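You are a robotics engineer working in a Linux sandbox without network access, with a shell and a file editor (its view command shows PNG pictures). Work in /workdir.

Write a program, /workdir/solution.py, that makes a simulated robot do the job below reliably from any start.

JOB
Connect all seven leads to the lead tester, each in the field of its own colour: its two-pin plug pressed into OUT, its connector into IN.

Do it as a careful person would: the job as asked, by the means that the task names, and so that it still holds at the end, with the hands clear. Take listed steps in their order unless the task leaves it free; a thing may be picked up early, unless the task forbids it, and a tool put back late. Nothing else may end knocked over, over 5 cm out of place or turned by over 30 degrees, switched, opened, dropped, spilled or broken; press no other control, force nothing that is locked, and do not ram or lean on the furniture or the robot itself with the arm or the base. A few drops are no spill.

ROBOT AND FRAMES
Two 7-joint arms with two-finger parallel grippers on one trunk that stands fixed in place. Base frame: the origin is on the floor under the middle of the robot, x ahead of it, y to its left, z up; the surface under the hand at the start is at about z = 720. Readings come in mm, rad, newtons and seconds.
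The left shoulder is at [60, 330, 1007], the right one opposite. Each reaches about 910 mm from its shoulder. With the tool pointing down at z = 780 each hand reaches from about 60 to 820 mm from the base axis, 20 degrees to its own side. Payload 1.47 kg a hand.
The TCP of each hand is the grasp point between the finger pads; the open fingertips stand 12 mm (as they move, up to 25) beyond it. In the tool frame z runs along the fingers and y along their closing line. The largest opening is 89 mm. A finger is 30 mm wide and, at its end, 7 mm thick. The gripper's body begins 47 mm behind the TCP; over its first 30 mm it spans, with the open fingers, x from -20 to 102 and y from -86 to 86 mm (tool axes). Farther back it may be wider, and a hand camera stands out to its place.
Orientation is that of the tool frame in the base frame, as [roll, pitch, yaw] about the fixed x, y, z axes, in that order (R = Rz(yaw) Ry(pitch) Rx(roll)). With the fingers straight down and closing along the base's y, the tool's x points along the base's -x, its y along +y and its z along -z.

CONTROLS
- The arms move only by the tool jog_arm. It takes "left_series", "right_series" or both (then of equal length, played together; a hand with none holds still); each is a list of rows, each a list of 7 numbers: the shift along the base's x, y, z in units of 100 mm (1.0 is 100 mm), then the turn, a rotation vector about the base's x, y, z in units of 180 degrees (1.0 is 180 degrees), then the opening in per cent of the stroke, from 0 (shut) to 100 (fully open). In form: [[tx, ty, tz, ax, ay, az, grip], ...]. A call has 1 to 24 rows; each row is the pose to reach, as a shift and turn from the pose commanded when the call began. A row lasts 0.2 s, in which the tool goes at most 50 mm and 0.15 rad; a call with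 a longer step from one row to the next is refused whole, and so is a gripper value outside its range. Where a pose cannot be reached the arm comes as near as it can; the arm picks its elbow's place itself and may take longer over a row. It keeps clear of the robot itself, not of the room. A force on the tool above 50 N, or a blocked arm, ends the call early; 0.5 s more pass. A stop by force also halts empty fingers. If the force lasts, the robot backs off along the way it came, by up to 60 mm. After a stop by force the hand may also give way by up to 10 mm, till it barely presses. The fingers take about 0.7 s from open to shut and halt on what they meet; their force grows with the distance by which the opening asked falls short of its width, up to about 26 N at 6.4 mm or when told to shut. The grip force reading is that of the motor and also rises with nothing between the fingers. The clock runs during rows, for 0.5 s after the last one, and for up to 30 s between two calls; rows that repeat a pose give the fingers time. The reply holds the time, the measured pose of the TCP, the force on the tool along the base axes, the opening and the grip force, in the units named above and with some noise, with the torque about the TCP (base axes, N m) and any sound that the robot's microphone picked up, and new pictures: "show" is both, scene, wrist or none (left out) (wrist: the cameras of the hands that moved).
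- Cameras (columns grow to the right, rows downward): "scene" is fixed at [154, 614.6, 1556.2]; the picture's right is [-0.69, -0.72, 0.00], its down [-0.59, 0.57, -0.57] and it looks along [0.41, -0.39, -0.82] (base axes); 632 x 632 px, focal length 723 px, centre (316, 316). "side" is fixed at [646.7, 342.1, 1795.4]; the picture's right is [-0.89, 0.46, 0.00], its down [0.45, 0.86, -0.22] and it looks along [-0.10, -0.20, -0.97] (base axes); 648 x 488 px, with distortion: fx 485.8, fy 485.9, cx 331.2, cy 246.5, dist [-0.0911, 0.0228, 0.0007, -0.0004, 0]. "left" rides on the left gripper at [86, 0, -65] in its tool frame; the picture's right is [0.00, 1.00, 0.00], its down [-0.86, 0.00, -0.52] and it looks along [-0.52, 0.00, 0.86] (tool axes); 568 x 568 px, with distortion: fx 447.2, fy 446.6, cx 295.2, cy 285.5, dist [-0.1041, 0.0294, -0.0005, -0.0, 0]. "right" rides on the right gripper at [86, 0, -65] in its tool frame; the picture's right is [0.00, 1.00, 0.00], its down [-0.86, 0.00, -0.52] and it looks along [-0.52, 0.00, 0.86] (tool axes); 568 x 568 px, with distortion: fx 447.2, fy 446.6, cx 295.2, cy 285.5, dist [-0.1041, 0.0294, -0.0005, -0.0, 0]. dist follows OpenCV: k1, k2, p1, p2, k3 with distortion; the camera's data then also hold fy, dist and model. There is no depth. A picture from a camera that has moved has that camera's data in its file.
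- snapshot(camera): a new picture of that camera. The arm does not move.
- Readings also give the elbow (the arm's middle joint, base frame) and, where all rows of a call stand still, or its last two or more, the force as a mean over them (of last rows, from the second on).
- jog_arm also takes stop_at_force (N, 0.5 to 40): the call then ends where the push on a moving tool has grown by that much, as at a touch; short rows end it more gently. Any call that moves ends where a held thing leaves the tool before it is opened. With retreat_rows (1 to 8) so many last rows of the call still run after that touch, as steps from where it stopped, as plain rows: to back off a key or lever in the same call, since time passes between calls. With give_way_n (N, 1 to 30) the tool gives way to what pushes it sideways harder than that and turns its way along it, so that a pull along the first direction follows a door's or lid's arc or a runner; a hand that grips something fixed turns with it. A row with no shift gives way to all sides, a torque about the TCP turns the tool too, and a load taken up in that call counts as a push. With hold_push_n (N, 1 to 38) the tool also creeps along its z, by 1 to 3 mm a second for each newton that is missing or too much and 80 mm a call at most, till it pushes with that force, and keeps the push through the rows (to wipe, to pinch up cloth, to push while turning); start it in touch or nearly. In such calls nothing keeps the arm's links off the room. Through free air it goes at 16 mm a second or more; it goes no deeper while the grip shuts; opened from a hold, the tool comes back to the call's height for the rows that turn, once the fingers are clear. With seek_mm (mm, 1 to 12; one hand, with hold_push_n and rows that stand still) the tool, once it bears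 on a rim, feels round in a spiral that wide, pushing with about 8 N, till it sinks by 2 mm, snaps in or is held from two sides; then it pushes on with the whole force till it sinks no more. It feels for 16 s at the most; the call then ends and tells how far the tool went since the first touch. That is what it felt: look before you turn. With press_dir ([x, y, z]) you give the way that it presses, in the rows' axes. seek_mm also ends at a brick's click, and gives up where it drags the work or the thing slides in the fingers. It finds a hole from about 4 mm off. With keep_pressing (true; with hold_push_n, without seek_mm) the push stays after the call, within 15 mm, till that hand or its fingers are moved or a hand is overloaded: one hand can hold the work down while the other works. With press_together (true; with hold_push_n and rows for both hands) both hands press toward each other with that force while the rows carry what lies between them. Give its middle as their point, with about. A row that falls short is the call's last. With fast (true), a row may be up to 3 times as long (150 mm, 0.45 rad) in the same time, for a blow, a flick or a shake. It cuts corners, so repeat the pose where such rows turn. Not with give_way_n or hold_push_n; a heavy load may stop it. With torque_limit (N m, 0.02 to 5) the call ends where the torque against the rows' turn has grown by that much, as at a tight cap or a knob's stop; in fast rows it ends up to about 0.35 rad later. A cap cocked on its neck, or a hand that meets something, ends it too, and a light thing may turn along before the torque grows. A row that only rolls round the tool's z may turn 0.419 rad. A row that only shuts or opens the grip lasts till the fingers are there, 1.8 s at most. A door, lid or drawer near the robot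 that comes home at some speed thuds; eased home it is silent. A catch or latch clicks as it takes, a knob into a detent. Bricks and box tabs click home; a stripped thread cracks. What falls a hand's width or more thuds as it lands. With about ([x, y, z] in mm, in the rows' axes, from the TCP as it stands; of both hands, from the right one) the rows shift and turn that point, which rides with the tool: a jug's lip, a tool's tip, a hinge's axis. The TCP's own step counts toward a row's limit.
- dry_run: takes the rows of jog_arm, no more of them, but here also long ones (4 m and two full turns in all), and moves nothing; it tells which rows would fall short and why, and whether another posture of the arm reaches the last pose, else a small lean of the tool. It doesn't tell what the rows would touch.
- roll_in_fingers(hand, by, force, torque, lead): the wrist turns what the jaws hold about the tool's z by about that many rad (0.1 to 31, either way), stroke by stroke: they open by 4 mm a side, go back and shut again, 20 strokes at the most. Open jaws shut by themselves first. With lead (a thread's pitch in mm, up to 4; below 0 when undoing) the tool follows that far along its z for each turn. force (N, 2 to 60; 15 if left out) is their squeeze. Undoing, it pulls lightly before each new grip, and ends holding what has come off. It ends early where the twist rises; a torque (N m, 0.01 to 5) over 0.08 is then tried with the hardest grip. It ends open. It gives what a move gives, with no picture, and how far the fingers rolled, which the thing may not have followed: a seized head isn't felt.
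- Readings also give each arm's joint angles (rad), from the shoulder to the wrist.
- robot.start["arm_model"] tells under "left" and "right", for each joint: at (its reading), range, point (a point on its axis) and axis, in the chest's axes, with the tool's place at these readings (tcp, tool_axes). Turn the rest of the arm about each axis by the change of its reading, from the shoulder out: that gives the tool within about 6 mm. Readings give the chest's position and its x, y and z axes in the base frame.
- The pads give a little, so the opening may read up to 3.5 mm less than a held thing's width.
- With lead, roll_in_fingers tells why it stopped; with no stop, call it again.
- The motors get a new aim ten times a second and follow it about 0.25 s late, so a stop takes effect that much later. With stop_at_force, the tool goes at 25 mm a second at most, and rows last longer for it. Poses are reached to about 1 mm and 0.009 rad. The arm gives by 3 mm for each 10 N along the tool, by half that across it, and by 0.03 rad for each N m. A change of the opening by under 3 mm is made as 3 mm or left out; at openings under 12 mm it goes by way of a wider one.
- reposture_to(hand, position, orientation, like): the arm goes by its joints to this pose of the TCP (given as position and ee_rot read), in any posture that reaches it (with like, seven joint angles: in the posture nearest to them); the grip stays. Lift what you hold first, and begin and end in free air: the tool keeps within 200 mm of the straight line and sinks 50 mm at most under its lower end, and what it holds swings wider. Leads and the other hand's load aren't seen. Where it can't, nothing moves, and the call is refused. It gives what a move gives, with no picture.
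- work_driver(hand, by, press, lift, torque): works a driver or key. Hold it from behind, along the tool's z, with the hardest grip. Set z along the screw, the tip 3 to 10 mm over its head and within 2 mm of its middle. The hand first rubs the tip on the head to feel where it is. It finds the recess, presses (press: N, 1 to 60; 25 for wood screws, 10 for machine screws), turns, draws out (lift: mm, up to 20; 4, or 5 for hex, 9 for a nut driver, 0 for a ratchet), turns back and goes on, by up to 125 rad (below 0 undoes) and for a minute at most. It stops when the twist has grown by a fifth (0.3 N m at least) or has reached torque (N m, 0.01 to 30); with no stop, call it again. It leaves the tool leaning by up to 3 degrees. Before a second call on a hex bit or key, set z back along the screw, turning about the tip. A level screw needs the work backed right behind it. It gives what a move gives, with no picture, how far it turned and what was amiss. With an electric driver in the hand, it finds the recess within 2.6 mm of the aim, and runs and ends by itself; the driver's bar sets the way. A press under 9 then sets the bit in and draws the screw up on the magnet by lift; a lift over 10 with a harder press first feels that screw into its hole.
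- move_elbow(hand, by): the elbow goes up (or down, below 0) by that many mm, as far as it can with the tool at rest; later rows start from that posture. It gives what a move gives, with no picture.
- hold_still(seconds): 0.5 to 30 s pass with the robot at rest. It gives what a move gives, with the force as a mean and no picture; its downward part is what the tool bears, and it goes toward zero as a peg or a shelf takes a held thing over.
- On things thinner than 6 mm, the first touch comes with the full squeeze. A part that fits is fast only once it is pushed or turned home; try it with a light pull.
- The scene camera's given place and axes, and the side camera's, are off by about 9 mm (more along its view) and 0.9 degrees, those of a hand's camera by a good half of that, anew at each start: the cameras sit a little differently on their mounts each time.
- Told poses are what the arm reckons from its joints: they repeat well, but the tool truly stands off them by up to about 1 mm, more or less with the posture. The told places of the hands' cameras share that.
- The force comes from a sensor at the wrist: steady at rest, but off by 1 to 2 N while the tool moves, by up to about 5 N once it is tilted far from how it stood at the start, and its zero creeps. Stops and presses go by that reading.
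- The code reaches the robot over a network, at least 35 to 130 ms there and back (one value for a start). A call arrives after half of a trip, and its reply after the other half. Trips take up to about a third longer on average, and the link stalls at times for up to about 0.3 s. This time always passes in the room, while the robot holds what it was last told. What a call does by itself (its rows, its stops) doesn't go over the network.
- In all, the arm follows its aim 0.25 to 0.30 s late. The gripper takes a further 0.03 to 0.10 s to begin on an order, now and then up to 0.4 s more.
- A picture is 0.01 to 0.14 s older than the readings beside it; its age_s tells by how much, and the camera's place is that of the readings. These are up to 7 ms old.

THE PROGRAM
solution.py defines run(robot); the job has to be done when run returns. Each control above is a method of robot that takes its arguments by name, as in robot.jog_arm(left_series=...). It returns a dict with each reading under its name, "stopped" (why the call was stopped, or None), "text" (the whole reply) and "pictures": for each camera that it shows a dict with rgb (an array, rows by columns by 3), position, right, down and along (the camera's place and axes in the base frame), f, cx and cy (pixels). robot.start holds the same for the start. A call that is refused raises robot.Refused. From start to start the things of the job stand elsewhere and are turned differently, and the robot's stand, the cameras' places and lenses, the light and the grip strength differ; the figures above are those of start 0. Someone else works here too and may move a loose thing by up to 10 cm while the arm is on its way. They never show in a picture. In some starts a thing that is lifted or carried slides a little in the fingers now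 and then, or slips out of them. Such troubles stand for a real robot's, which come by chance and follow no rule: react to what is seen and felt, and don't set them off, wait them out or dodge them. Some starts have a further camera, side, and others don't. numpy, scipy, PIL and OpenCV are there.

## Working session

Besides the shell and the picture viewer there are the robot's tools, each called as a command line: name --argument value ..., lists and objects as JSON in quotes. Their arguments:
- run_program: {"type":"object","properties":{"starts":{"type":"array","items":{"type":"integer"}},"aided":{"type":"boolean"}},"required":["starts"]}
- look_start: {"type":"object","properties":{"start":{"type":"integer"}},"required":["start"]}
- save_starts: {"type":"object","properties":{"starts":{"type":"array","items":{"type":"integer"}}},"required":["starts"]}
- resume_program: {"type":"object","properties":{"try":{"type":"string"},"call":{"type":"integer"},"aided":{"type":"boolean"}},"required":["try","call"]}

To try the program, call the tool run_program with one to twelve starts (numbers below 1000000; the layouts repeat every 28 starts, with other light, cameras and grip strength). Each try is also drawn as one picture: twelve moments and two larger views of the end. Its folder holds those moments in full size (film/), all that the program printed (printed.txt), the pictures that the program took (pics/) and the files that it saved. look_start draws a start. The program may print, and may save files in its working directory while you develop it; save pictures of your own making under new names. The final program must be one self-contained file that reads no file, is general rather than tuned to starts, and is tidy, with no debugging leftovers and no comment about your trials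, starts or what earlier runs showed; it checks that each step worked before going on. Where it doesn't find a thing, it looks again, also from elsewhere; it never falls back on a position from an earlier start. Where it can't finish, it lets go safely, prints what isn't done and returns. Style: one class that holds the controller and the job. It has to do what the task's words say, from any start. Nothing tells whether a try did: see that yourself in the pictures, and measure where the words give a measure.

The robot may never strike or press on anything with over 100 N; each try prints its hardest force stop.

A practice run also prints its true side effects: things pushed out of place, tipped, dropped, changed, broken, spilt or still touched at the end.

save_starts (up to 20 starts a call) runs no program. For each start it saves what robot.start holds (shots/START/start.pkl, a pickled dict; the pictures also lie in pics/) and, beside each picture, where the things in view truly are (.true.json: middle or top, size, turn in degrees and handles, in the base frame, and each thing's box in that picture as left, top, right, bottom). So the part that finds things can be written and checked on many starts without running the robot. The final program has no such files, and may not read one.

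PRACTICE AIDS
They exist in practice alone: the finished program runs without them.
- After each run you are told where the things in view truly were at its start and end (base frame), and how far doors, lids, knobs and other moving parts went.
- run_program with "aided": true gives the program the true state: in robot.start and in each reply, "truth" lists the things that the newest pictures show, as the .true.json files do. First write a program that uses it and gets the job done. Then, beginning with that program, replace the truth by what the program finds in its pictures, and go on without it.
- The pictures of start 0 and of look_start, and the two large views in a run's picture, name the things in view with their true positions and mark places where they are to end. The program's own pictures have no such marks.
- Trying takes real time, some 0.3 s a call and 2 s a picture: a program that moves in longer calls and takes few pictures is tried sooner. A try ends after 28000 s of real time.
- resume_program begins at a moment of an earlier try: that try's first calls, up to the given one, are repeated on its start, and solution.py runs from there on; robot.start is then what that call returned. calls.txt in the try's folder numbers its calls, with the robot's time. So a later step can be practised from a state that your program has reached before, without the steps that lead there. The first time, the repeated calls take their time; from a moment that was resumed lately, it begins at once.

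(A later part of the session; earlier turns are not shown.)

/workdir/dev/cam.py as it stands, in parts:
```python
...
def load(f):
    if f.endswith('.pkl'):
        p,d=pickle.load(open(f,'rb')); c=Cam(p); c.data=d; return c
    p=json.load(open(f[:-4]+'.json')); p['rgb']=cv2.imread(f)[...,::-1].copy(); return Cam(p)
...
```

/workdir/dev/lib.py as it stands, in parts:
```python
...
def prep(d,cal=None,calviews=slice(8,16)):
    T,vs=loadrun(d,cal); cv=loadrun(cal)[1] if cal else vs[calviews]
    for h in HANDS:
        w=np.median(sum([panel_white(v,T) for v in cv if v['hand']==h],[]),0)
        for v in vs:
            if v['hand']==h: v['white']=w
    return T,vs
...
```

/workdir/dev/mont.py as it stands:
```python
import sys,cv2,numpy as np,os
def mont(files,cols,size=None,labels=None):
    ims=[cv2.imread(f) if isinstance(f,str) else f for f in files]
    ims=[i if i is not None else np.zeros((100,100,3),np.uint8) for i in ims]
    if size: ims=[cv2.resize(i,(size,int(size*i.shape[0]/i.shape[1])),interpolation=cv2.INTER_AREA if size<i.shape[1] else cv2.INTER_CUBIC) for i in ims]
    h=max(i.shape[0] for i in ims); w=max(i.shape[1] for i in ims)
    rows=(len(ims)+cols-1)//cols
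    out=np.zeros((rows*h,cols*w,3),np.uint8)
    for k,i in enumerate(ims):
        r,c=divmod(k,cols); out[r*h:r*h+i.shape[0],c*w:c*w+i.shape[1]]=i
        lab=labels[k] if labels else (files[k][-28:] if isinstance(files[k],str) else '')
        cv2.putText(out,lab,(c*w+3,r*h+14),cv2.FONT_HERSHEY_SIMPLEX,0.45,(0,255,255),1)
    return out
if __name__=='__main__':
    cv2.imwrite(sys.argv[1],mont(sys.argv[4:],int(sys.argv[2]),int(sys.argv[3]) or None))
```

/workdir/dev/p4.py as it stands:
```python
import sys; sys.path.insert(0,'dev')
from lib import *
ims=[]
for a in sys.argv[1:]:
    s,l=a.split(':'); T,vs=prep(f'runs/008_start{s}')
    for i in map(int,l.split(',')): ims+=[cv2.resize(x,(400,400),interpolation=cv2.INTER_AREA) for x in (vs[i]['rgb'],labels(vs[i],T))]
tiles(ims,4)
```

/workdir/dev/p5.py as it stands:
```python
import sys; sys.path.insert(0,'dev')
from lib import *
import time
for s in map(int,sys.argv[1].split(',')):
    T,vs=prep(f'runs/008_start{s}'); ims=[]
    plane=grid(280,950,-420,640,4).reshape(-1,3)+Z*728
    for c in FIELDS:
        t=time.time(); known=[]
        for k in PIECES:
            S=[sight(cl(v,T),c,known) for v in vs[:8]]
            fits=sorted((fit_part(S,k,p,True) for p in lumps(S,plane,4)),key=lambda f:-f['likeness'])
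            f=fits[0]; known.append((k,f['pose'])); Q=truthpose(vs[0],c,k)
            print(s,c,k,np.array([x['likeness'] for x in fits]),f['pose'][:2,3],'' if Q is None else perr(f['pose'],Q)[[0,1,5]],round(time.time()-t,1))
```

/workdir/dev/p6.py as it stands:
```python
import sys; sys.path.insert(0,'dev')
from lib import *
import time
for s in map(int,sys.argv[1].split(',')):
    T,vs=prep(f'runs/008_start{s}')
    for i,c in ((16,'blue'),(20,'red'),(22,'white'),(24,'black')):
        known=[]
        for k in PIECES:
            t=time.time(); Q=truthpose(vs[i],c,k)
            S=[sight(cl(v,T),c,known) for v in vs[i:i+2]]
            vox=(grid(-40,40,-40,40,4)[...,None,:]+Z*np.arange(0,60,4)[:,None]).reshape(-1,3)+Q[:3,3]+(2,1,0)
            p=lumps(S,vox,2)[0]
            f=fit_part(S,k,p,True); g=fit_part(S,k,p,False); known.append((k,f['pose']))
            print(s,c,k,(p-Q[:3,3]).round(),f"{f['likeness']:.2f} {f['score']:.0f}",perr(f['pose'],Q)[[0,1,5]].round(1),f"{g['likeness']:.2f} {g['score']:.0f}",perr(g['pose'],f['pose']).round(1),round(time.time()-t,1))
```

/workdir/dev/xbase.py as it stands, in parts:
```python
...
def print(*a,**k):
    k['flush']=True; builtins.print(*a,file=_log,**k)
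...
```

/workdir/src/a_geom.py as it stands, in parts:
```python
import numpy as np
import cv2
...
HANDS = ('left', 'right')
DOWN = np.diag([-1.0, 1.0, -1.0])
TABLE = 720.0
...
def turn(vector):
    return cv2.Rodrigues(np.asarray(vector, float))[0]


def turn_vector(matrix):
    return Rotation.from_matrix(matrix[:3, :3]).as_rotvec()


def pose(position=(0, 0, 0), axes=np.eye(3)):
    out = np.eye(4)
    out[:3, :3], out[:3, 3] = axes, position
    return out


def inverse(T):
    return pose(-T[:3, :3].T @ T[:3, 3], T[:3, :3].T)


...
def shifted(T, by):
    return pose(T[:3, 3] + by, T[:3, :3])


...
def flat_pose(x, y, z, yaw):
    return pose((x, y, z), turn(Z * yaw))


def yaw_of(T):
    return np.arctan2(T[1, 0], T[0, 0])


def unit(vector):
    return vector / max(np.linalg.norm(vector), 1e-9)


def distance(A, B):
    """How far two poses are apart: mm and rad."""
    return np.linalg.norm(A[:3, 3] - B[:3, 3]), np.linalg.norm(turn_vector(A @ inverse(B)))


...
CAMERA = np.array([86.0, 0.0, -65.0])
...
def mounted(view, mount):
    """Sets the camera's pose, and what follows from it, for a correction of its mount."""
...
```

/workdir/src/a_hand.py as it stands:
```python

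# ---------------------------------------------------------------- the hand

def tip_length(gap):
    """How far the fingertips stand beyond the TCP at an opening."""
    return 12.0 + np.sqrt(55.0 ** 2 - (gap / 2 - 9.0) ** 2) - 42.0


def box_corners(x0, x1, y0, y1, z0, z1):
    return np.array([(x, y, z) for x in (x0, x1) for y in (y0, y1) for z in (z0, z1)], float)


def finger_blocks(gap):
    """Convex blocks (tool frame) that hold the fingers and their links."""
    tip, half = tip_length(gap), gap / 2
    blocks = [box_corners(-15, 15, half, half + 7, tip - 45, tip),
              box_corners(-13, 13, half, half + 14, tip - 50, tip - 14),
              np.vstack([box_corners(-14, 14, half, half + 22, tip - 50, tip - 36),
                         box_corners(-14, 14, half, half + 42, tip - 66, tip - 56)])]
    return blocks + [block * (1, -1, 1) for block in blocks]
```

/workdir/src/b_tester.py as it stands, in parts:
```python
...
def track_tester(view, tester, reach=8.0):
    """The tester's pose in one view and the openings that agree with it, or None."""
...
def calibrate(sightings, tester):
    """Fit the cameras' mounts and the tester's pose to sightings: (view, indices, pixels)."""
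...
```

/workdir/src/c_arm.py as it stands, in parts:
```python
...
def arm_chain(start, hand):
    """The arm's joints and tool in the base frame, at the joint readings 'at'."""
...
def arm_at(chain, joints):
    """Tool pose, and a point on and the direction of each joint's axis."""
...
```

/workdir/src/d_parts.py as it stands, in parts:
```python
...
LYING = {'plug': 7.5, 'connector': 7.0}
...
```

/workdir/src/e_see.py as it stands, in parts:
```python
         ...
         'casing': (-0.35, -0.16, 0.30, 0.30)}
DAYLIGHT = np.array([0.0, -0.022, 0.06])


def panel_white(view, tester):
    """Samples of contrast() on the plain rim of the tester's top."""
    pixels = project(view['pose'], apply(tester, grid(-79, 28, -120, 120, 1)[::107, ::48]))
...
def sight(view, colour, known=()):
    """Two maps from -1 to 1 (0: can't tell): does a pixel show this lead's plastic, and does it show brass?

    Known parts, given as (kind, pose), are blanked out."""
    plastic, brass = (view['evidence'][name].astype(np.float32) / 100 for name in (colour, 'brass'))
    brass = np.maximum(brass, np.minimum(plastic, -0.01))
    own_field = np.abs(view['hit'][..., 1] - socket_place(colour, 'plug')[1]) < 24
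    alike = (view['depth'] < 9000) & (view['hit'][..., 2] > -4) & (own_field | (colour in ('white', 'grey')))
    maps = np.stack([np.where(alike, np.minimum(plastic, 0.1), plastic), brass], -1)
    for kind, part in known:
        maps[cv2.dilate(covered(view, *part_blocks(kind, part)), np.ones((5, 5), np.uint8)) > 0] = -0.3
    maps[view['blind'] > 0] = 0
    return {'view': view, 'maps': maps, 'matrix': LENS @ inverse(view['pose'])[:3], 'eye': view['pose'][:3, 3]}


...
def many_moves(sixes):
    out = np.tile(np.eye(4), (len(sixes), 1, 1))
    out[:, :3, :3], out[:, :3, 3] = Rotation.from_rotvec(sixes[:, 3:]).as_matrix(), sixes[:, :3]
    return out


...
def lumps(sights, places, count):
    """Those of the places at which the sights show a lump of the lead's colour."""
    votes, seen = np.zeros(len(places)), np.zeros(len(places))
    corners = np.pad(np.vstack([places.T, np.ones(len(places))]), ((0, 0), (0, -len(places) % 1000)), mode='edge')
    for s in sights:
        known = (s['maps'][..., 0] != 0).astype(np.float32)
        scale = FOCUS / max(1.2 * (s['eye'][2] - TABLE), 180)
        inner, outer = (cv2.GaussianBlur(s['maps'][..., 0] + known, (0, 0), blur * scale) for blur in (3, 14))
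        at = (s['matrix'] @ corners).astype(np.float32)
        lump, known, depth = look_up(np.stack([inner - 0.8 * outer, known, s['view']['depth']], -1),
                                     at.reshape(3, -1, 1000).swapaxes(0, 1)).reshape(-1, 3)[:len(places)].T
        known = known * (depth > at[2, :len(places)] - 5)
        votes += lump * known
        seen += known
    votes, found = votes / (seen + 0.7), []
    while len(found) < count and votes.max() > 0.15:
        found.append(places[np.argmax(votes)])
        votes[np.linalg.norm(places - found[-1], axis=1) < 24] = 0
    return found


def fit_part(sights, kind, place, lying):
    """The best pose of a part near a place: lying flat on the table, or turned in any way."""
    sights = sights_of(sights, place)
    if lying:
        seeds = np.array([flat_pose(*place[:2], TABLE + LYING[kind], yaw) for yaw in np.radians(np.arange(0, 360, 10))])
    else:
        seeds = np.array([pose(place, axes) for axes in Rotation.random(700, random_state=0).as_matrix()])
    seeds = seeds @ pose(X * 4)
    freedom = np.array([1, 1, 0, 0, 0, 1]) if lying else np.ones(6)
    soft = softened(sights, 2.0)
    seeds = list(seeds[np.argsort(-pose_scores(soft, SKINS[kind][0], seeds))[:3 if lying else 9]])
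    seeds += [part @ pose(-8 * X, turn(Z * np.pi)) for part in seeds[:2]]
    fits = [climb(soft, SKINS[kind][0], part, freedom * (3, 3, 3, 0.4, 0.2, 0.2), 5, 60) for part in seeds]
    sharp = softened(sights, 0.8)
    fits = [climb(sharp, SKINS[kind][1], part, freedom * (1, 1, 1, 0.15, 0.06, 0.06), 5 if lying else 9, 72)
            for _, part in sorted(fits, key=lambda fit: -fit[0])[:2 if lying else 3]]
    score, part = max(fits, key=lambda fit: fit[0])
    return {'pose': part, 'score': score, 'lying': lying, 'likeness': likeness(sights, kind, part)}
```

```bash
cd /workdir && python3 - <<'E'
s=open('src/e_see.py').read()
s=s.replace("""        inner, outer = (cv2.GaussianBlur(s['maps'][..., 0] + known, (0, 0), blur * scale) for blur in (3, 14))
""","""        inner, outer = (cv2.GaussianBlur(s['maps'][..., 0] + known, (0, 0), 5.5 * scale),
                        cv2.blur(s['maps'][..., 0] + known, (int(90 * scale),) * 2))
""").replace("inner - 0.8 * outer","inner - outer")
s=s.replace("""    if lying:
        seeds = np.array([flat_pose(*place[:2], TABLE + LYING[kind], yaw) for yaw in np.radians(np.arange(0, 360, 10))])
    else:
        seeds = np.array([pose(place, axes) for axes in Rotation.random(700, random_state=0).as_matrix()])
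    seeds = seeds @ pose(X * 4)
    freedom = np.array([1, 1, 0, 0, 0, 1]) if lying else np.ones(6)
""","""    freedom = np.array([1, 1, 0, 0, 0, 1]) if lying else np.ones(6)
    sixes = np.c_[np.random.default_rng(0).normal(0, 3, (1200, 3)), Rotation.random(1200, random_state=0).as_rotvec()]
    if lying:
        place, sixes[:, 5] = np.append(place[:2], TABLE + LYING[kind]), np.linspace(0, 2 * np.pi, len(sixes))
    seeds = pose(place) @ many_moves(sixes[::4 if lying else 1] * freedom) @ pose(X * 4)
""")
open('src/e_see.py','w').write(s)
s=open('dev/p6.py').read()
s=s.replace("p=lumps(S,vox,2)[0]","p=min(lumps(S,vox,4),key=lambda p:np.linalg.norm(p-Q[:3,3]))")
open('dev/p6.py','w').write(s)
E
python3 dev/p6.py 5,8,11,13,26,27; python3 dev/p5.py 5,8,11,13,26,27 | cut -c1-60 | paste - -
```

```text
5 blue plug [-2. -7.  0.] 0.85 1913 [-0.8  0.  -0.3] 0.85 1918 [-0.1 -0.   0.6  0.1 -0.7 -0.1] 0.6
5 blue connector [-2. -3.  4.] 0.89 1710 [-0.2 -0.3 -0.5] 0.89 1721 [ 0.1  0.2 -0.6 -6.3  0.4  0.2] 0.3
5 red plug [-6.  1.  0.] 0.88 2050 [ 0.2  0.6 -0.2] 0.90 2088 [-0.3  0.6 -1.5 -0.2 -0.   0.1] 0.5
5 red connector [-2. -3.  0.] 0.83 1622 [ 0.5 -0.3 -0.2] 0.88 1677 [-0.2  0.9 -1.4 -0.6 -2.2 -1.2] 0.3
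5 white plug [ -6. -11.   4.] 0.82 1838 [ 1.1  0.6 -0.7] 0.83 1872 [ 0.  -0.1 -1.4  0.2  0.8  0.1] 0.5
5 white connector [2. 1. 0.] 0.81 1529 [-0.2  0.5 -0.3] 0.83 1569 [ 0.2 -0.3 -1.2  0.   3.2 -0.8] 0.3
5 black plug [  6. -15.   0.] 0.71 1754 [ 1.6 -0.4 -0.2] 0.72 1787 [-0.3 -0.5 -1.3 -0.4  0.2 -0.2] 0.5
5 black connector [-2.  5.  0.] 0.66 1307 [ 2.  -0.2 -0.8] 0.72 1353 [ 0.1  0.3  0.7 14.3 -5.1  3.9] 0.3
8 blue plug [-6. -7.  0.] 0.88 1955 [ 0.1 -1.   0.6] 0.89 1985 [ 0.2  0.  -1.3 -0.1  0.1 -0.1] 0.5
8 blue connector [-2. -3.  4.] 0.88 1691 [ 0.  -0.6  0.2] 0.89 1726 [ 0.2  0.4 -1.5 -1.1 -0.  -0. ] 0.3
8 red plug [-6. 13.  0.] 0.69 1731 [ 0.5 -0.7 -0.6] 0.74 1839 [-0.2  0.8 -2.5  0.1 -0.1 -0.2] 0.5
8 red connector [-2.  1.  0.] 0.54 1302 [ 0.5 -0.2 -0.7] 0.64 1399 [-0.1  0.4 -1.  -0.8 -9.2 -4.8] 0.3
8 white plug [  2. -15.   4.] 0.86 1880 [-0.9  0.1 -0.7] 0.87 1908 [ 0.  -0.1 -1.1  1.9  0.4 -0. ] 0.5
8 white connector [-2.  1.  4.] 0.88 1658 [-1.3  0.3  0.1] 0.88 1684 [ 0.1 -0.5 -1.5  0.7 -0.2  0.1] 0.3
8 black plug [2. 9. 0.] 0.71 1640 [ 0.5 -0.2  0.2] 0.73 1689 [ 0.1 -0.1 -1.7  0.1  0.   0. ] 0.5
8 black connector [2. 1. 0.] 0.52 1086 [-0.2 -0.7 -0.5] 0.53 1110 [ 0.1 -0.2 -0.5 17.1  0.   0.3] 0.3
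11 blue plug [-2. 17.  0.] 0.90 1992 [-1.   0.   0.2] 0.90 2013 [ 0.1 -0.1  0.4 -7.2  0.3  0. ] 0.5
11 blue connector [-2. -3.  4.] 0.90 1755 [-1.  -0.2 -0.2] 0.88 1765 [ 0.1 -0.1  0.4 -4.7 10.1  4.3] 0.3
11 red plug [-10.   1.   4.] 0.92 2125 [-0.5 -0.9  0.8] 0.92 2138 [-0.1  0.4 -0.9 -1.7 -0.1 -0. ] 0.5
11 red connector [-2.  1.  0.] 0.87 1682 [-0.5 -1.5  0.3] 0.88 1711 [-0.   0.1 -0.2 -3.  -6.1 -4.5] 0.3
11 white plug [ -6. -11.   4.] 0.84 1800 [ 1.   0.4 -0. ] 0.84 1806 [-0.   0.   0.1  1.8  0.1 -0. ] 0.5
11 white connector [-2.  1.  4.] 0.82 1554 [0.4 0.5 0.4] 0.82 1573 [ 0.2 -0.1 -0.5  0.6  4.5 -1.2] 0.3
11 black plug [-6.  5. 16.] -0.18 215 [ 1.1 -0.9  0.6] -0.17 18 [  0.8   3.5  18.3 -21.6  65.1   2.4] 0.5
11 black connector [2. 5. 4.] 0.36 821 [ 0.9 -0.8  0.3] 0.45 814 [ -0.2  -0.    1.8 -87.2   0.8  -1. ] 0.3
13 blue plug [-2. -7.  0.] 0.87 1998 [ 0.7  0.  -0.4] 0.88 2007 [-0.1 -0.   1.1  1.4 -1.2  0.1] 0.5
13 blue connector [-2. -3.  8.] 0.90 1761 [ 1.1 -0.  -0.5] 0.89 1772 [  0.1   0.   -0.1 -10.1   0.7   0.2] 0.3
13 red plug [-6. 13.  0.] 0.91 2149 [1.3 0.3 0.4] 0.91 2150 [ 0.  -0.3  0.6 -1.6 -2.  -1. ] 0.5
13 red connector [-2. -3.  4.] 0.89 1702 [ 1.2 -0.9  0.1] 0.88 1718 [ 0.   0.1 -0.  -4.7  7.1  5.1] 0.3
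13 white plug [ -6. -11.   0.] 0.87 1891 [-0.4  0.3 -1.2] 0.87 1893 [-0.  -0.   0.1  1.   1.1 -0.1] 0.5
13 white connector [-2.  1.  4.] 0.86 1625 [-0.3  1.  -0.4] 0.85 1646 [ 0.2 -0.1 -0.4  2.7  4.8 -1.6] 0.3
13 black plug [ -2. -15.   8.] 0.71 1784 [ 0.   0.2 -0.6] 0.72 1813 [-0.2 -0.7 -1.4  0.6 -0.   0.1] 0.5
13 black connector [-2.  1.  4.] 0.75 1467 [-0.6  0.4 -0. ] 0.80 1507 [-0.1 -0.  -0.1  7.5 -4.2  3.7] 0.3
26 blue plug [-10.  13.   4.] 0.81 1793 [-2.3  0.3  0.5] 0.86 1930 [-0.2 -0.1  3.5 -2.5  0.  -0. ] 0.5
26 blue connector [ 2. -3.  4.] 0.83 1577 [-2.2  0.5  0.2] 0.86 1659 [-0.1 -0.5  2.5 -7.4  4.7  1.4] 0.3
26 red plug [-10.  13.   0.] 0.90 2094 [-3.3  2.  -0.4] 0.91 2109 [ 0.1  0.5 -1.2 -0.   0.  -0. ] 0.5
26 red connector [-2.  5.  0.] 0.88 1717 [-3.1  2.2 -0.6] 0.89 1746 [ 0.3  0.7 -1.1 -1.   3.5  2.5] 0.3
26 white plug [ -2. -11.   0.] 0.83 1888 [ 1.5  0.2 -0. ] 0.83 1888 [-0.   0.   0.  -0.7  0.1 -0. ] 0.5
26 white connector [-2.  1.  8.] 0.80 1482 [0.1 0.3 0.2] 0.80 1489 [ 0.2 -0.2 -0.7  2.1  2.1 -0.6] 0.3
26 black plug [  2. -19.   0.] -0.17 278 [0.7 0.  0.3] -0.17 158 [ -1.9   4.6   7.7 -78.4 -18.   -3.4] 0.5
26 black connector [2. 1. 0.] 0.57 1147 [0.7 0.9 0.8] 0.58 1164 [ 0.1 -0.3 -1.2  0.1  1.1 -0.4] 0.3
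27 blue plug [10. 13.  4.] 0.88 1949 [ 2.3  0.8 -0.5] 0.88 1970 [-0.   0.   0.7 -7.  -1.8 -0.3] 0.5
27 blue connector [-2. -7.  0.] 0.90 1779 [ 2.1  1.5 -0.5] 0.88 1786 [ -0.   -0.   -0.  -11.6  -0.1  -0.2] 0.3
27 red plug [-10.   5.   0.] 0.89 2090 [ 1.3 -0.9  0.3] 0.89 2108 [ 0.4  0.6 -1.2 -0.  -0.1 -0.3] 0.5
27 red connector [-2. -3.  4.] 0.87 1723 [ 1.1 -0.7  0.2] 0.88 1762 [ 0.6  0.4 -0.6 -1.1  6.1  4.3] 0.3
27 white plug [-6. -3.  0.] 0.85 1880 [-1.7  0.3 -0.2] 0.86 1908 [-0.1  0.   1.7  1.4 -0.2  0.1] 0.5
27 white connector [-2. -3.  4.] 0.84 1591 [-1.8  0.1  0.4] 0.84 1598 [ 0.1 -0.   0.   3.8  4.8 -1.6] 0.3
27 black plug [ -2. -23.   0.] -0.18 261 [-0.6  0.6  0.4] -0.18 159 [ -2.1   4.7   8.9 -79.1 -21.1  -5.5] 0.5
27 black connector [2. 9. 0.] 0.26 707 [-1.4  0.1 -0.4] 0.32 706 [ -0.1   0.5   2.  -81.1  -0.   -0.5] 0.3
5 grey plug [0.77 0.77 0.13 0.13] [ 776.8  -155.19]  2.0	5 grey connector [ 0.76  0.76  0.76 -0.33] [ 827.72 -145.64]
5 green plug [0.72 0.71 0.26 0.25] [608.45 376.71]  0.8	5 green connector [ 0.77  0.77  0.77 -0.17] [658.44 388.46] 
5 brown plug [0.75 0.75 0.16 0.16] [740.03  99.92] [-0.08  0	5 brown connector [ 0.78  0.78  0.78 -0.4 ] [785.44 124.22] 
5 blue plug [0.84 0.84 0.18 0.07] [499.39 352.48] [-1.45  0.	5 blue connector [0.83 0.83 0.82 0.49] [550.79 356.59] [-0.6
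5 white plug [0.65 0.65 0.02 0.02] [ 388.45 -154.64] [ 1.09 	5 white connector [ 0.71  0.7  -0.27 -0.5 ] [ 436.29 -174.57
5 red plug [0.85 0.85 0.1  0.1 ] [724.38 295.54] [-0.61  0.2	5 red connector [ 0.73  0.73  0.73 -0.28] [774.99 286.71] [-
5 black plug [ 0.48  0.48 -0.15 -0.15] [717.31 -72.94] [ 1.2	5 black connector [ 0.43  0.43 -0.32 -0.32] [765.63 -55.07] 
8 grey plug [ 0.77  0.77  0.16 -0.24] [ 714.96 -210.36]  1.9	8 grey connector [ 0.76  0.75 -0.02 -0.05] [ 753.64 -244.88]
8 green plug [0.68 0.67 0.26 0.26] [621.95 295.4 ]  1.0	8 green connector [ 0.7   0.7  -0.23 -0.29] [671.92 306.7 ] 
8 brown plug [ 0.76  0.16 -0.32 -0.47] [681.71 117.43] [ 0. 	8 brown connector [0.74 0.74 0.07 0.07] [729.25 136.59] [-0.
8 blue plug [0.84 0.83 0.23 0.23] [390.3  241.37] [ 0.51 -1.	8 blue connector [ 0.81  0.81 -0.32 -0.46] [441.48 247.26] [
8 white plug [ 0.69  0.07  0.07 -0.05] [ 492.69 -219.64] [-1	8 white connector [0.73 0.73 0.73 0.71] [ 543.5  -210.98] [-
8 red plug [0.85 0.85 0.41 0.07] [734.84 310.68] [ 0.92 -1.4	8 red connector [ 0.74  0.73 -0.28 -0.52] [783.54 327.88] [ 
8 black plug [ 0.59  0.59 -0.12 -0.89] [ 674.44 -122.57] [-0	8 black connector [ 0.56  0.56 -0.36 -0.53] [ 725.21 -114.35
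11 grey plug [0.77 0.77 0.19 0.19] [ 720.96 -231.88]  2.0	11 grey connector [ 0.81 -0.46 -0.62 -0.72] [ 772.79 -230.93
11 green plug [0.76 0.76 0.27 0.27] [705.68 212.09]  1.0	11 green connector [ 0.74  0.73  0.73 -0.21] [756.95 211.85]
11 brown plug [0.87 0.86 0.18 0.17] [707.71  85.39] [ 1.27  	11 brown connector [ 0.87  0.87  0.35 -0.01] [756.53  69.43]
11 blue plug [0.84 0.84 0.25 0.24] [430.59 322.21] [-2.22 -0	11 blue connector [ 0.88  0.86 -0.33 -0.4 ] [481.97 325.58] 
11 white plug [ 0.76  0.19  0.05 -0.07] [ 412.13 -202.1 ] [ 	11 white connector [ 0.7   0.69 -0.43 -0.48] [ 459.59 -222.3
11 red plug [0.87 0.86 0.07 0.04] [726.4  318.02] [-1.86  0.	11 red connector [ 0.77  0.77  0.76 -0.27] [775.37 332.48] [
11 black plug [ 0.73  0.73 -0.07 -0.07] [ 601.79 -204.54] [ 	11 black connector [ 0.59  0.59 -0.29 -0.29] [ 653.22 -205.5
13 grey plug [0.78 0.78 0.16 0.16] [ 750.33 -160.82]  1.8	13 grey connector [ 0.81  0.8  -0.23 -0.26] [ 805.13 -153.47
13 green plug [0.68 0.67 0.22 0.22] [607.26 355.68]  0.8	13 green connector [ 0.83  0.83  0.82 -0.15] [658.31 361.42]
13 brown plug [0.82 0.81 0.19 0.19] [752.83 175.81] [-1.23  	13 brown connector [ 0.81  0.81  0.81 -0.42] [803.75 170.9 ]
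13 blue plug [0.83 0.83 0.22 0.22] [414.61 368.63] [-0.6   0	13 blue connector [ 0.87  0.87 -0.21 -0.23] [466.19 372.59] 
13 white plug [0.77 0.1  0.1  0.08] [ 486.95 -173.2 ] [-1.43	13 white connector [0.79 0.79 0.77 0.31] [ 536.34 -188.14] [
13 red plug [0.86 0.85 0.85 0.08] [733.07 350.7 ] [ 1.28 -0.	13 red connector [ 0.75  0.75  0.74 -0.54] [782.7  364.38] [
13 black plug [ 0.56  0.55 -0.04 -0.05] [702.43 -71.37] [-0.	13 black connector [ 0.55  0.54  0.54 -0.28] [753.53 -66.29]
26 grey plug [ 0.63 -0.05 -0.25 -0.26] [ 703.99 -138.01]  1.	26 grey connector [0.6  0.6  0.14 0.04] [ 749.53 -163.06]  2
26 green plug [0.69 0.68 0.21 0.21] [550.56 224.96]  1.0	26 green connector [ 0.61  0.61 -0.23 -0.26] [601.84 234.38]
26 brown plug [ 0.83  0.05 -0.14 -0.37] [741.9   7.6] [ 2.55	26 brown connector [0.73 0.19 0.15 0.13] [792.4   -3.48] [ 2
26 blue plug [0.78 0.78 0.12 0.08] [373.07  99.03] [-3.83  1	26 blue connector [ 0.75  0.75 -0.37 -0.38] [414.1  130.79] 
26 white plug [ 0.64  0.63 -0.02 -0.95] [ 384.22 -171.91] [ 	26 white connector [ 0.64  0.64 -0.85 -0.88] [ 434.92 -183.0
26 red plug [ 0.76  0.75  0.09 -0.99] [742.47 210.11] [-3.74	26 red connector [ 0.69  0.69  0.69 -0.52] [783.11 243.97] [
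26 black plug [ 0.57  0.57 -0.14 -0.14] [ 605.85 -260.59] [ 	26 black connector [ 0.53  0.53 -0.31 -0.32] [ 658.29 -264.1
27 grey plug [ 0.71 -0.01 -0.01 -0.34] [ 715.79 -110.3 ]  1.	27 grey connector [ 0.69  0.68 -0.13 -0.32] [ 765.06 -128.24
27 green plug [0.72 0.69 0.23 0.23] [729.58 253.73]  1.0	27 green connector [ 0.79  0.79  0.78 -0.27] [778.03 285.86]
27 brown plug [ 0.66  0.33  0.17 -0.12] [705.67 118.15] [-1.	27 brown connector [0.83 0.31 0.12 0.12] [756.19 128.36] [-1
27 blue plug [0.86 0.86 0.11 0.1 ] [426.01 183.78] [-0.43  0	27 blue connector [ 0.77  0.76 -0.27 -0.32] [468.21 153.84] 
27 white plug [0.68 0.06 0.05 0.05] [ 469.2  -225.21] [-2.15	27 white connector [ 0.76  0.75  0.75 -0.52] [ 520.04 -235.1
27 red plug [0.86 0.85 0.12 0.12] [821.08 173.07] [1.91 1.24	27 red connector [ 0.78  0.78  0.78 -0.31] [863.15 203.46] [
27 black plug [ 0.71  0.7   0.02 -0.06] [ 604.78 -216.52] [-	27 black connector [ 0.66  0.66  0.66 -0.29] [ 657.35 -218.9
```

```bash
cd /workdir && python3 dev/p4.py 11:24,25 26:25,17 8:21 27:25 && cat > dev/p7.py <<'E'
import sys; sys.path.insert(0,'dev')
from lib import *
for s in (26,27,8):
    T,vs=prep(f'runs/008_start{s}')
    for v in vs[:16]:
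        r=track_tester(v,T,6.)
        if r: print(s,v['name'],len(r[1]),(inverse(T)@r[0])[:3,3],np.degrees(turn_vector(inverse(T)@r[0])))
E
python3 dev/p7.py
```

```text
26 v003_left_survey 17 [-0.04  3.03  0.51] [ 0.55 -0.08  0.38]
26 v004_left_survey 21 [-0.07  3.17  0.33] [ 0.7  -0.13  0.29]
26 v005_right_survey 6 [ 1.84 -0.78  1.78] [ 0.12 -0.09  0.03]
26 v006_right_survey 5 [3.18 0.74 2.23] [ 0.16 -0.07  0.03]
26 v007_right_survey 21 [0.23 1.18 0.88] [ 0.34 -0.03  0.  ]
26 v008_right_survey 21 [-0.1  -1.53  0.57] [ 0.17 -0.01 -0.02]
26 v009_left_cal 18 [-0.19  1.99  0.66] [ 0.76 -0.03  0.29]
26 v010_left_cal 14 [0.05 1.81 1.16] [ 0.67 -0.05  0.67]
26 v011_left_cal 13 [-0.94  0.71  1.88] [ 0.5   0.37 -0.03]
26 v012_left_cal 14 [-0.46  0.52  2.1 ] [ 0.05  0.26 -0.1 ]
26 v013_right_cal 15 [ 0.16  0.11 -0.09] [ 0.11 -0.11 -0.01]
26 v014_right_cal 13 [-1.09  0.31  0.44] [ 0.27 -0.06  0.11]
26 v015_right_cal 12 [ 0.14 -0.12 -0.72] [-0.12  0.16  0.06]
26 v016_right_cal 12 [-0.69  0.08 -0.07] [0.18 0.29 0.21]
27 v001_left_survey 6 [2.16 1.75 0.16] [ 0.11 -0.2   0.16]
27 v002_left_survey 8 [1.12 0.38 0.81] [ 0.09 -0.07  0.03]
27 v003_left_survey 21 [0.62 1.77 0.68] [ 0.19 -0.08  0.12]
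27 v004_left_survey 19 [1.9  1.1  1.57] [ 0.1  -0.25  0.15]
27 v007_right_survey 20 [-0.04  1.66  0.61] [0.18 0.06 0.16]
27 v008_right_survey 19 [ 0.74 -0.15  1.12] [0.1  0.04 0.04]
27 v009_left_cal 16 [1.15 0.91 0.27] [ 0.12 -0.16  0.12]
27 v010_left_cal 13 [-1.13 -1.69  0.05] [-0.09  0.09 -0.25]
27 v011_left_cal 12 [ 0.36  0.41 -0.81] [0.14 0.06 0.02]
27 v012_left_cal 13 [-0.29 -1.11  0.65] [-0.13 -0.03 -0.07]
27 v013_right_cal 15 [0.4  0.08 0.1 ] [0.02 0.01 0.01]
27 v014_right_cal 13 [-0.26  0.18 -0.02] [0.04 0.07 0.07]
27 v015_right_cal 11 [0.08 0.22 0.15] [-0.13  0.26 -0.05]
27 v016_right_cal 12 [-0.45  0.29 -0.31] [0.01 0.05 0.05]
8 v001_left_survey 7 [-0.39 -0.61 -0.02] [-0.02 -0.03 -0.04]
8 v002_left_survey 6 [ 0.55  0.69 -1.69] [ 0.09 -0.12 -0.12]
8 v003_left_survey 21 [-0.35 -1.52  0.06] [-0.08 -0.05 -0.05]
8 v004_left_survey 21 [-1.68 -1.02 -0.3 ] [ 0.    0.06 -0.05]
8 v007_right_survey 19 [ 0.27 -0.95  0.19] [ 0.05  0.02 -0.07]
8 v008_right_survey 21 [-1.68 -0.41 -0.46] [-0.1   0.05  0.11]
8 v009_left_cal 16 [-0.66 -0.19 -0.79] [-0.01 -0.1  -0.02]
8 v010_left_cal 14 [0.16 0.02 0.38] [0.01 0.03 0.01]
8 v011_left_cal 12 [-0.34  0.48 -0.01] [0.1  0.01 0.02]
8 v012_left_cal 14 [0.41 0.27 0.18] [ 0.09 -0.04  0.02]
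8 v013_right_cal 15 [ 0.07  0.68 -0.49] [ 0.06 -0.12  0.08]
8 v014_right_cal 13 [-0.3  -0.5  -0.18] [-0.08  0.07 -0.02]
8 v015_right_cal 13 [ 0.47 -0.97 -0.13] [-0.1  -0.05 -0.11]
8 v016_right_cal 14 [0.18 0.15 0.56] [-0.    0.04 -0.01]
```

View /workdir/view/a.png

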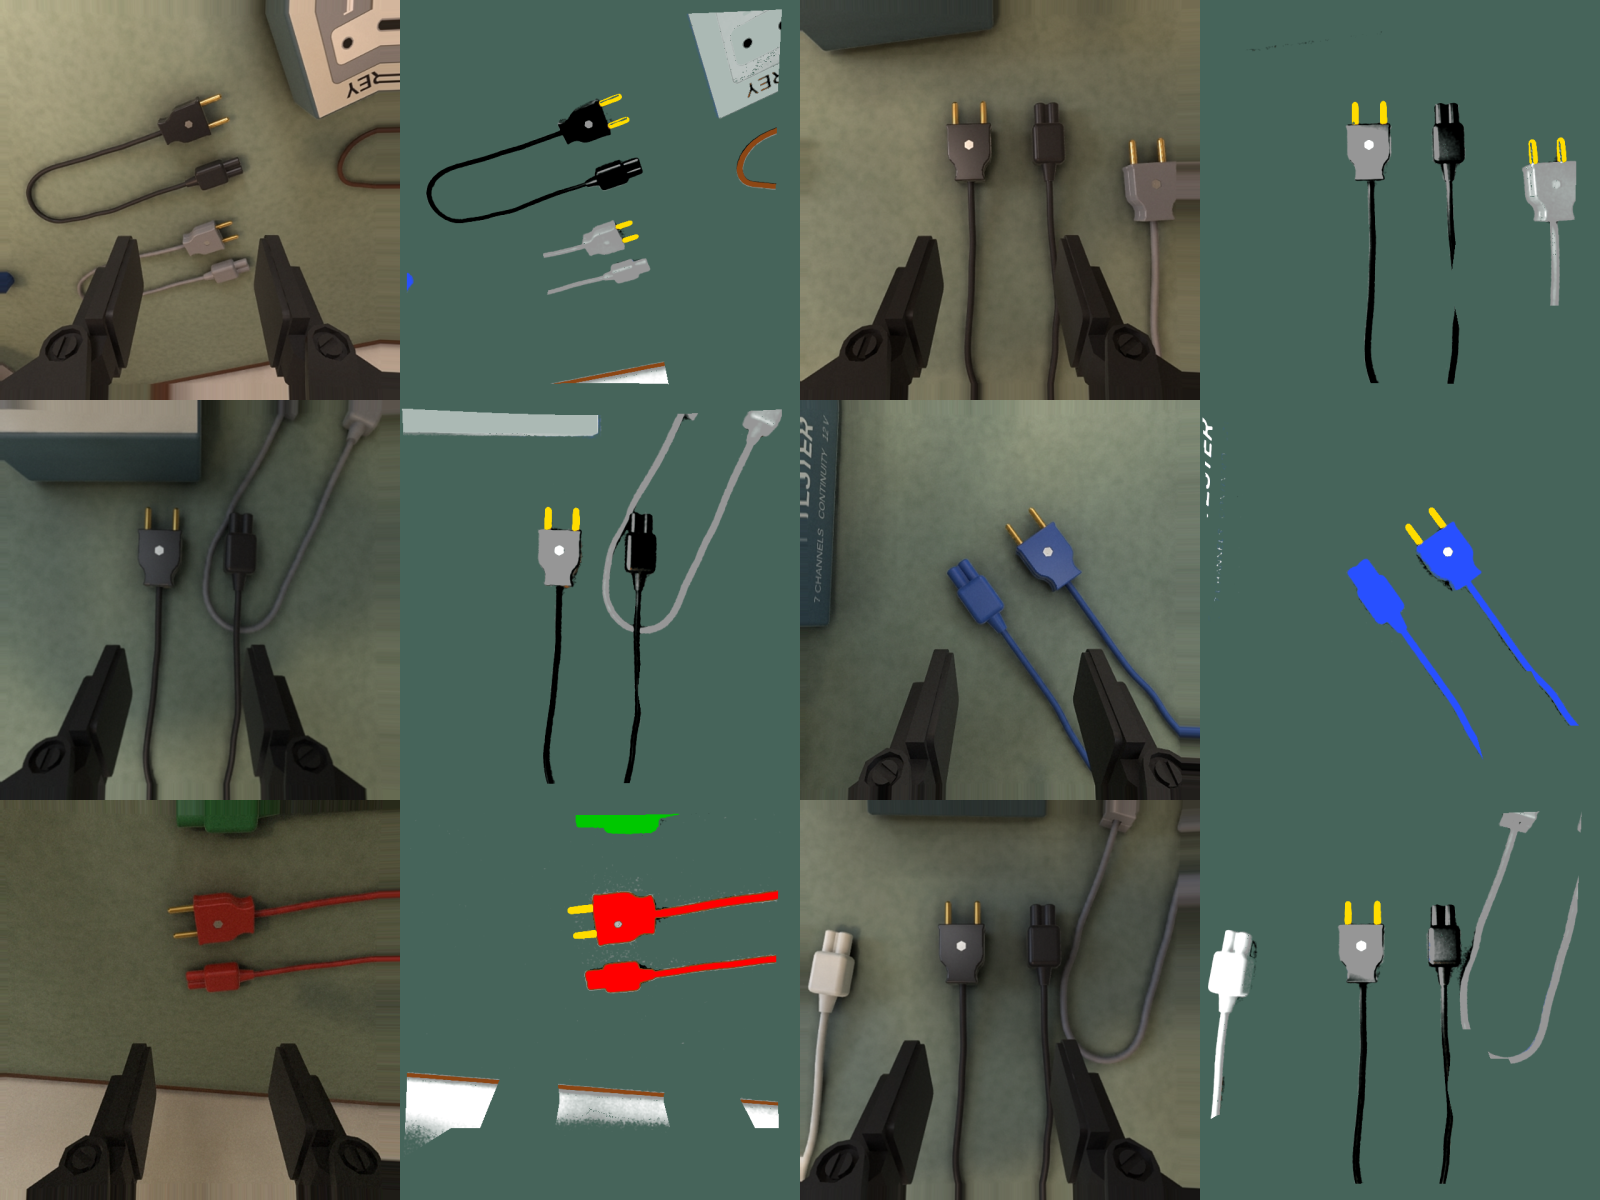

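```bash
cd /workdir && cat > dev/p7.py <<'E'
import sys; sys.path.insert(0,'dev')
from lib import *
import time
for s in (26,27,8):
    T,vs=prep(f'runs/008_start{s}')
    for use in (vs[8:16],vs[:16]):
        S=[(v,*r[1:]) for v in use for r in [track_tester(v,T,6.)] if r]
        t=time.time(); T2,m=calibrate(S,T); print(s,T2[:3,3],np.degrees(yaw_of(T2)),{h:(x[:3,3],np.degrees(turn_vector(x))) for h,x in m.items()},time.time()-t)
        E=[]
        for v in vs[:16]:
            w=mounted(dict(v),m[v['hand']]); r=track_tester(w,T2,6.)
            if r: E.append(np.r_[(inverse(T2)@r[0])[:3,3],np.degrees(turn_vector(inverse(T2)@r[0]))])
        print(np.abs(E).max(0),np.sqrt(np.mean(np.square(E),0)))
E
python3 dev/p7.py
```

```text
26 [596.65 -33.74 774.84] -0.06703692239047988 {'left': (array([-6.22, -2.6 ,  3.7 ]), array([ 0.19, -0.28,  0.11])), 'right': (array([ 6.9 , -2.06, -3.17]), array([-0.57,  0.13,  0.09]))} 0.47727084159851074
[1.72 1.46 1.82 0.27 0.13 0.1 ] [0.74 0.59 0.82 0.11 0.06 0.04]
26 [596.54 -33.5  775.15] -0.027653655177200448 {'left': (array([-6.08, -2.52,  3.35]), array([ 0.18, -0.27,  0.09])), 'right': (array([ 7.01, -2.19, -3.24]), array([-0.51,  0.06, -0.01]))} 1.2352957725524902
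[1.56 0.77 1.05 0.18 0.12 0.15] [0.67 0.42 0.6  0.08 0.05 0.06]
27 [627.67  48.92 775.68] -1.4286360165950036 {'left': (array([ 3.18,  4.45, -0.02]), array([ 0.03,  0.16, -0.41])), 'right': (array([2.61, 1.9 , 3.52]), array([-0.15,  0.11,  0.5 ]))} 0.42748141288757324
[2.16 1.72 1.6  0.18 0.27 0.26] [0.99 1.04 0.69 0.11 0.13 0.12]
27 [627.89  48.88 775.74] -1.4756391987509574 {'left': (array([3.07, 4.51, 0.19]), array([ 0.15,  0.07, -0.35])), 'right': (array([2.88, 2.  , 3.67]), array([-0.1 ,  0.03,  0.53]))} 0.8836379051208496
[1.45 2.06 0.86 0.22 0.33 0.32] [0.66 0.88 0.47 0.1  0.14 0.11]
8 [567.68  41.81 774.24] -0.7939214076003743 {'left': (array([-6.09, -0.07,  0.77]), array([ 0.59, -0.13,  0.09])), 'right': (array([-2.61,  2.22,  1.09]), array([ 0.09,  0.09, -0.1 ]))} 0.35788440704345703
[1.72 1.53 1.67 0.1  0.12 0.12] [0.74 0.72 0.57 0.07 0.06 0.06]
8 [567.44  41.8  774.39] -0.7715702504837963 {'left': (array([-5.91, -0.  ,  0.53]), array([ 0.58, -0.09,  0.06])), 'right': (array([-2.68,  2.23,  0.97]), array([ 0.07,  0.14, -0.1 ]))} 0.8437726497650146
[1.44 1.18 1.62 0.11 0.14 0.13] [0.68 0.64 0.54 0.07 0.07 0.06]
```

```bash
cd /workdir && python3 - <<'E'
s=open('src/e_see.py').read()
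s=s.replace("""DAYLIGHT = np.array([0.0, -0.022, 0.06])
""","""DAYLIGHT = np.array([0.0, -0.022, 0.06])
# What a lead's plastic may pass for in a sheen or in shade, and how much that counts for it.
KIN = {'black': {'grey': 0.4}, 'grey': {'white': 0.1, 'black': -0.2}, 'white': {'grey': 0.2}, 'green': {},
       'brown': {'red': 0.1, 'black': -0.2}, 'red': {'brown': 0.2}, 'blue': {}}
""")
s=s.replace("""    brass = np.maximum(brass, np.minimum(plastic, -0.01))
""","""    brass = np.maximum(brass, np.minimum(plastic, -0.01))
    for name, worth in KIN[colour].items():
        plastic = np.where(view['evidence'][name] > -20, np.maximum(plastic, worth), plastic)
""")
open('src/e_see.py','w').write(s)
s=open('src/c_arm.py').read().rstrip()+'''


def follow(chain, joints, goal):
    """Joints after the arm has followed its aim to a nearby pose, the tool's pose, and the joints' places."""
    low, high = chain['range'].T
    at, points, axes = arm_at(chain, joints)
    for _ in range(3):
        error = np.append((goal[:3, 3] - at[:3, 3]) / 1000, cv2.Rodrigues(goal[:3, :3] @ at[:3, :3].T)[0])
        if error @ error < 1e-7:
            break
        lever = (at[:3, 3] - points) / 1000
        jacobian = np.hstack([axes[:, [1, 2, 0]] * lever[:, [2, 0, 1]] - axes[:, [2, 0, 1]] * lever[:, [1, 2, 0]], axes]).T
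        for _ in range(2):
            change = jacobian.T @ np.linalg.solve(jacobian @ jacobian.T + 2e-4 * np.eye(6), error)
            beyond = (joints + change < low) | (joints + change > high)
            if not beyond.any():
                break
            jacobian = jacobian * ~beyond
        joints = np.clip(joints + change, low, high)
        at, points, axes = arm_at(chain, joints)
    return joints, at, points


def steps(start, targets, step=45.0, swing=0.14):
    """Poses along straight lines from the start through the targets, at most step mm and swing rad apart."""
    path = []
    for target in targets:
        shift, rotation = target[:3, 3] - start[:3, 3], turn_vector(target @ inverse(start))
        count = int(np.ceil(max(np.linalg.norm(shift) / step, np.linalg.norm(rotation) / swing, 0.5)))
        path += [pose(start[:3, 3] + shift * k / count, turn(rotation * k / count) @ start[:3, :3])
                 for k in range(1, count + 1)]
        start = target
    return path


def link_balls(points):
    """Balls (x, y, z, radius) that hold the arm's links, from the places of its joints."""
    chain = np.c_[points[[0, 2, 3, 4, 6]], (75, 70, 70, 60, 55)]
    return np.vstack([np.linspace(a, b, count) for a, b, count in zip(chain, chain[1:], (5, 1, 7, 2))])
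'''
open('src/c_arm.py','w').write(s)
E
cat >> src/a_hand.py <<'E'


def box_edges(x0, x1, y0, y1, z0, z1, step):
    """Points along the edges of a box."""
    corners = box_corners(x0, x1, y0, y1, z0, z1)
    return np.unique(np.vstack([np.linspace(a, b, int(np.abs(a - b).max() / step) + 2)
                                for a in corners for b in corners if (a < b).sum() == 1 and (a == b).sum() == 2]), axis=0)


@functools.lru_cache(None)
def hand_balls(gap):
    """Balls (x, y, z, radius; tool frame) that outline the hand at an opening, with a margin."""
    tip, half = tip_length(gap), gap / 2
    finger = [(box_edges(-15, 15, half, half + 7, tip - 14, tip, 11), 0),
              (box_edges(-13, 13, half, half + 14, tip - 36, tip - 14, 14), 1),
              (box_edges(-14, 14, half + 10, half + 22, tip - 48, tip - 36, 30), 2),
              (box_edges(-14, 14, 30, 53 + 0.75 * half + 4, tip - 72, tip - 58, 20), 3)]
    pieces = finger + [(points * (1, -1, 1), radius) for points, radius in finger] + [
        (box_edges(-20, 20, -52, 52, -75, -47, 22), 4), (box_edges(-38, 38, -45, 45, -185, -85, 35), 5),
        (box_edges(-55, -30, -25, 25, -118, -78, 26), 4), (box_edges(66, 108, -16, 16, -100, -60, 22), 6)]
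    return np.vstack([np.c_[points, np.full(len(points), radius)] for points, radius in pieces])


def facing(heading, lean=0.0):
    """Tool axes with the camera on the side of a heading and the fingers leaning that way."""
    return turn(Z * (heading - np.pi)) @ DOWN @ turn(Y * lean)


def looking_at(place, direction, reach, heading):
    """Tool pose whose camera sees a place along a direction, from reach mm away and clear of the fingers."""
    line = np.array([-np.sin(0.38), 0.0, np.cos(0.38)])
    axes = facing(heading)
    axis = np.cross(axes @ line, direction)
    axes = turn(unit(axis) * np.arcsin(np.linalg.norm(axis))) @ axes
    return pose(place - direction * reach - axes @ CAMERA, axes)
E
sed -i 's/^import numpy as np$/import functools\nimport itertools\n\nimport numpy as np/' src/a_geom.py
cat > dev/q1.py <<'E'
import sys; sys.path.insert(0,'dev')
from lib import *
import time
print(len(hand_balls(45)))
for s in (0,1,5,13):
    st=pickle.load(open(f'shots/{s}/start.pkl','rb'))
    print(st['left_position'],st['right_position'],st['left_joint angles'],st['right_joint angles'])
    for h in HANDS:
        c=arm_chain(st,h)
        for q in ((0,-0.45,0,2.1,0,1.4,-2.6),):
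            T,P,A=arm_at(c,np.array(q)); print(h,T[:3,3],T[:3,0],T[:3,2],P[3],P[4])
t=time.time(); q=np.array(q); path=steps(T,[shifted(T,[200,100,-200])],10)
for G in path: q,at,P=follow(c,q,G)
print((time.time()-t)/len(path),distance(at,G))
E
python3 dev/q1.py
```

```text
236
[406.5, 221.8, 1088.4] [504.1, -105.5, 1019.3] [1.147, -0.515, -0.634, 2.065, -0.297, 1.506, -2.545] [0.103, 0.072, 0.379, 1.81, -0.028, 1.267, -2.651]
left [ 425.5   330.18 1104.89] [-0.85 -0.52 -0.08] [ 0.09  0.   -1.  ] [ -20.29  330.1  1293.61] [ 327.3   330.15 1343.73]
right [ 425.75 -329.73 1104.9 ] [-0.85  0.52 -0.08] [ 0.09  0.   -1.  ] [ -19.98 -329.87 1293.58] [ 327.56 -329.71 1343.73]
[465.1, 320.1, 1005.3] [380.3, -94.9, 1084.1] [1.286, -0.56, -1.044, 2.154, -0.494, 1.323, -2.693] [0.81, -0.279, -0.15, 1.99, -0.042, 1.426, -2.47]
left [ 425.61  330.04 1104.93] [-0.85 -0.52 -0.08] [ 0.09  0.   -1.  ] [ -20.25  329.97 1293.59] [ 327.38  330.02 1343.75]
right [ 425.7  -330.   1104.97] [-0.85  0.52 -0.08] [ 0.09  0.   -1.  ] [ -20.21 -329.97 1293.58] [ 327.39 -330.03 1343.73]
[440.6, 239.8, 987.5] [447.2, -116.1, 1035.7] [1.382, -0.546, -0.976, 2.243, -0.468, 1.262, -2.506] [0.632, -0.124, -0.119, 1.977, -0.014, 1.288, -2.627]
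left [ 425.84  329.9  1105.11] [-0.85 -0.52 -0.08] [ 0.09  0.   -1.  ] [ -20.07  329.85 1293.7 ] [ 327.56  329.87 1343.9 ]
right [ 425.76 -330.11 1105.01] [-0.85  0.52 -0.08] [ 0.09  0.   -1.  ] [ -20.07 -330.05 1293.67] [ 327.52 -330.11 1343.79]
[398.4, 234.8, 1041.9] [483.5, -225.1, 1007.9] [0.635, -0.456, -0.293, 2.243, -0.131, 1.342, -2.742] [1.772, -0.642, -1.229, 2.03, -0.611, 1.396, -2.402]
left [ 425.54  330.02 1105.02] [-0.85 -0.52 -0.08] [ 0.09 -0.   -1.  ] [ -20.23  329.99 1293.71] [ 327.3   329.98 1343.84]
right [ 425.57 -330.07 1105.03] [-0.85  0.52 -0.08] [ 0.09 -0.   -1.  ] [ -20.22 -330.03 1293.67] [ 327.31 -330.09 1343.86]
0.00027627150217692057 (np.float64(0.16765801979398182), np.float64(2.097402623447585e-05))
```

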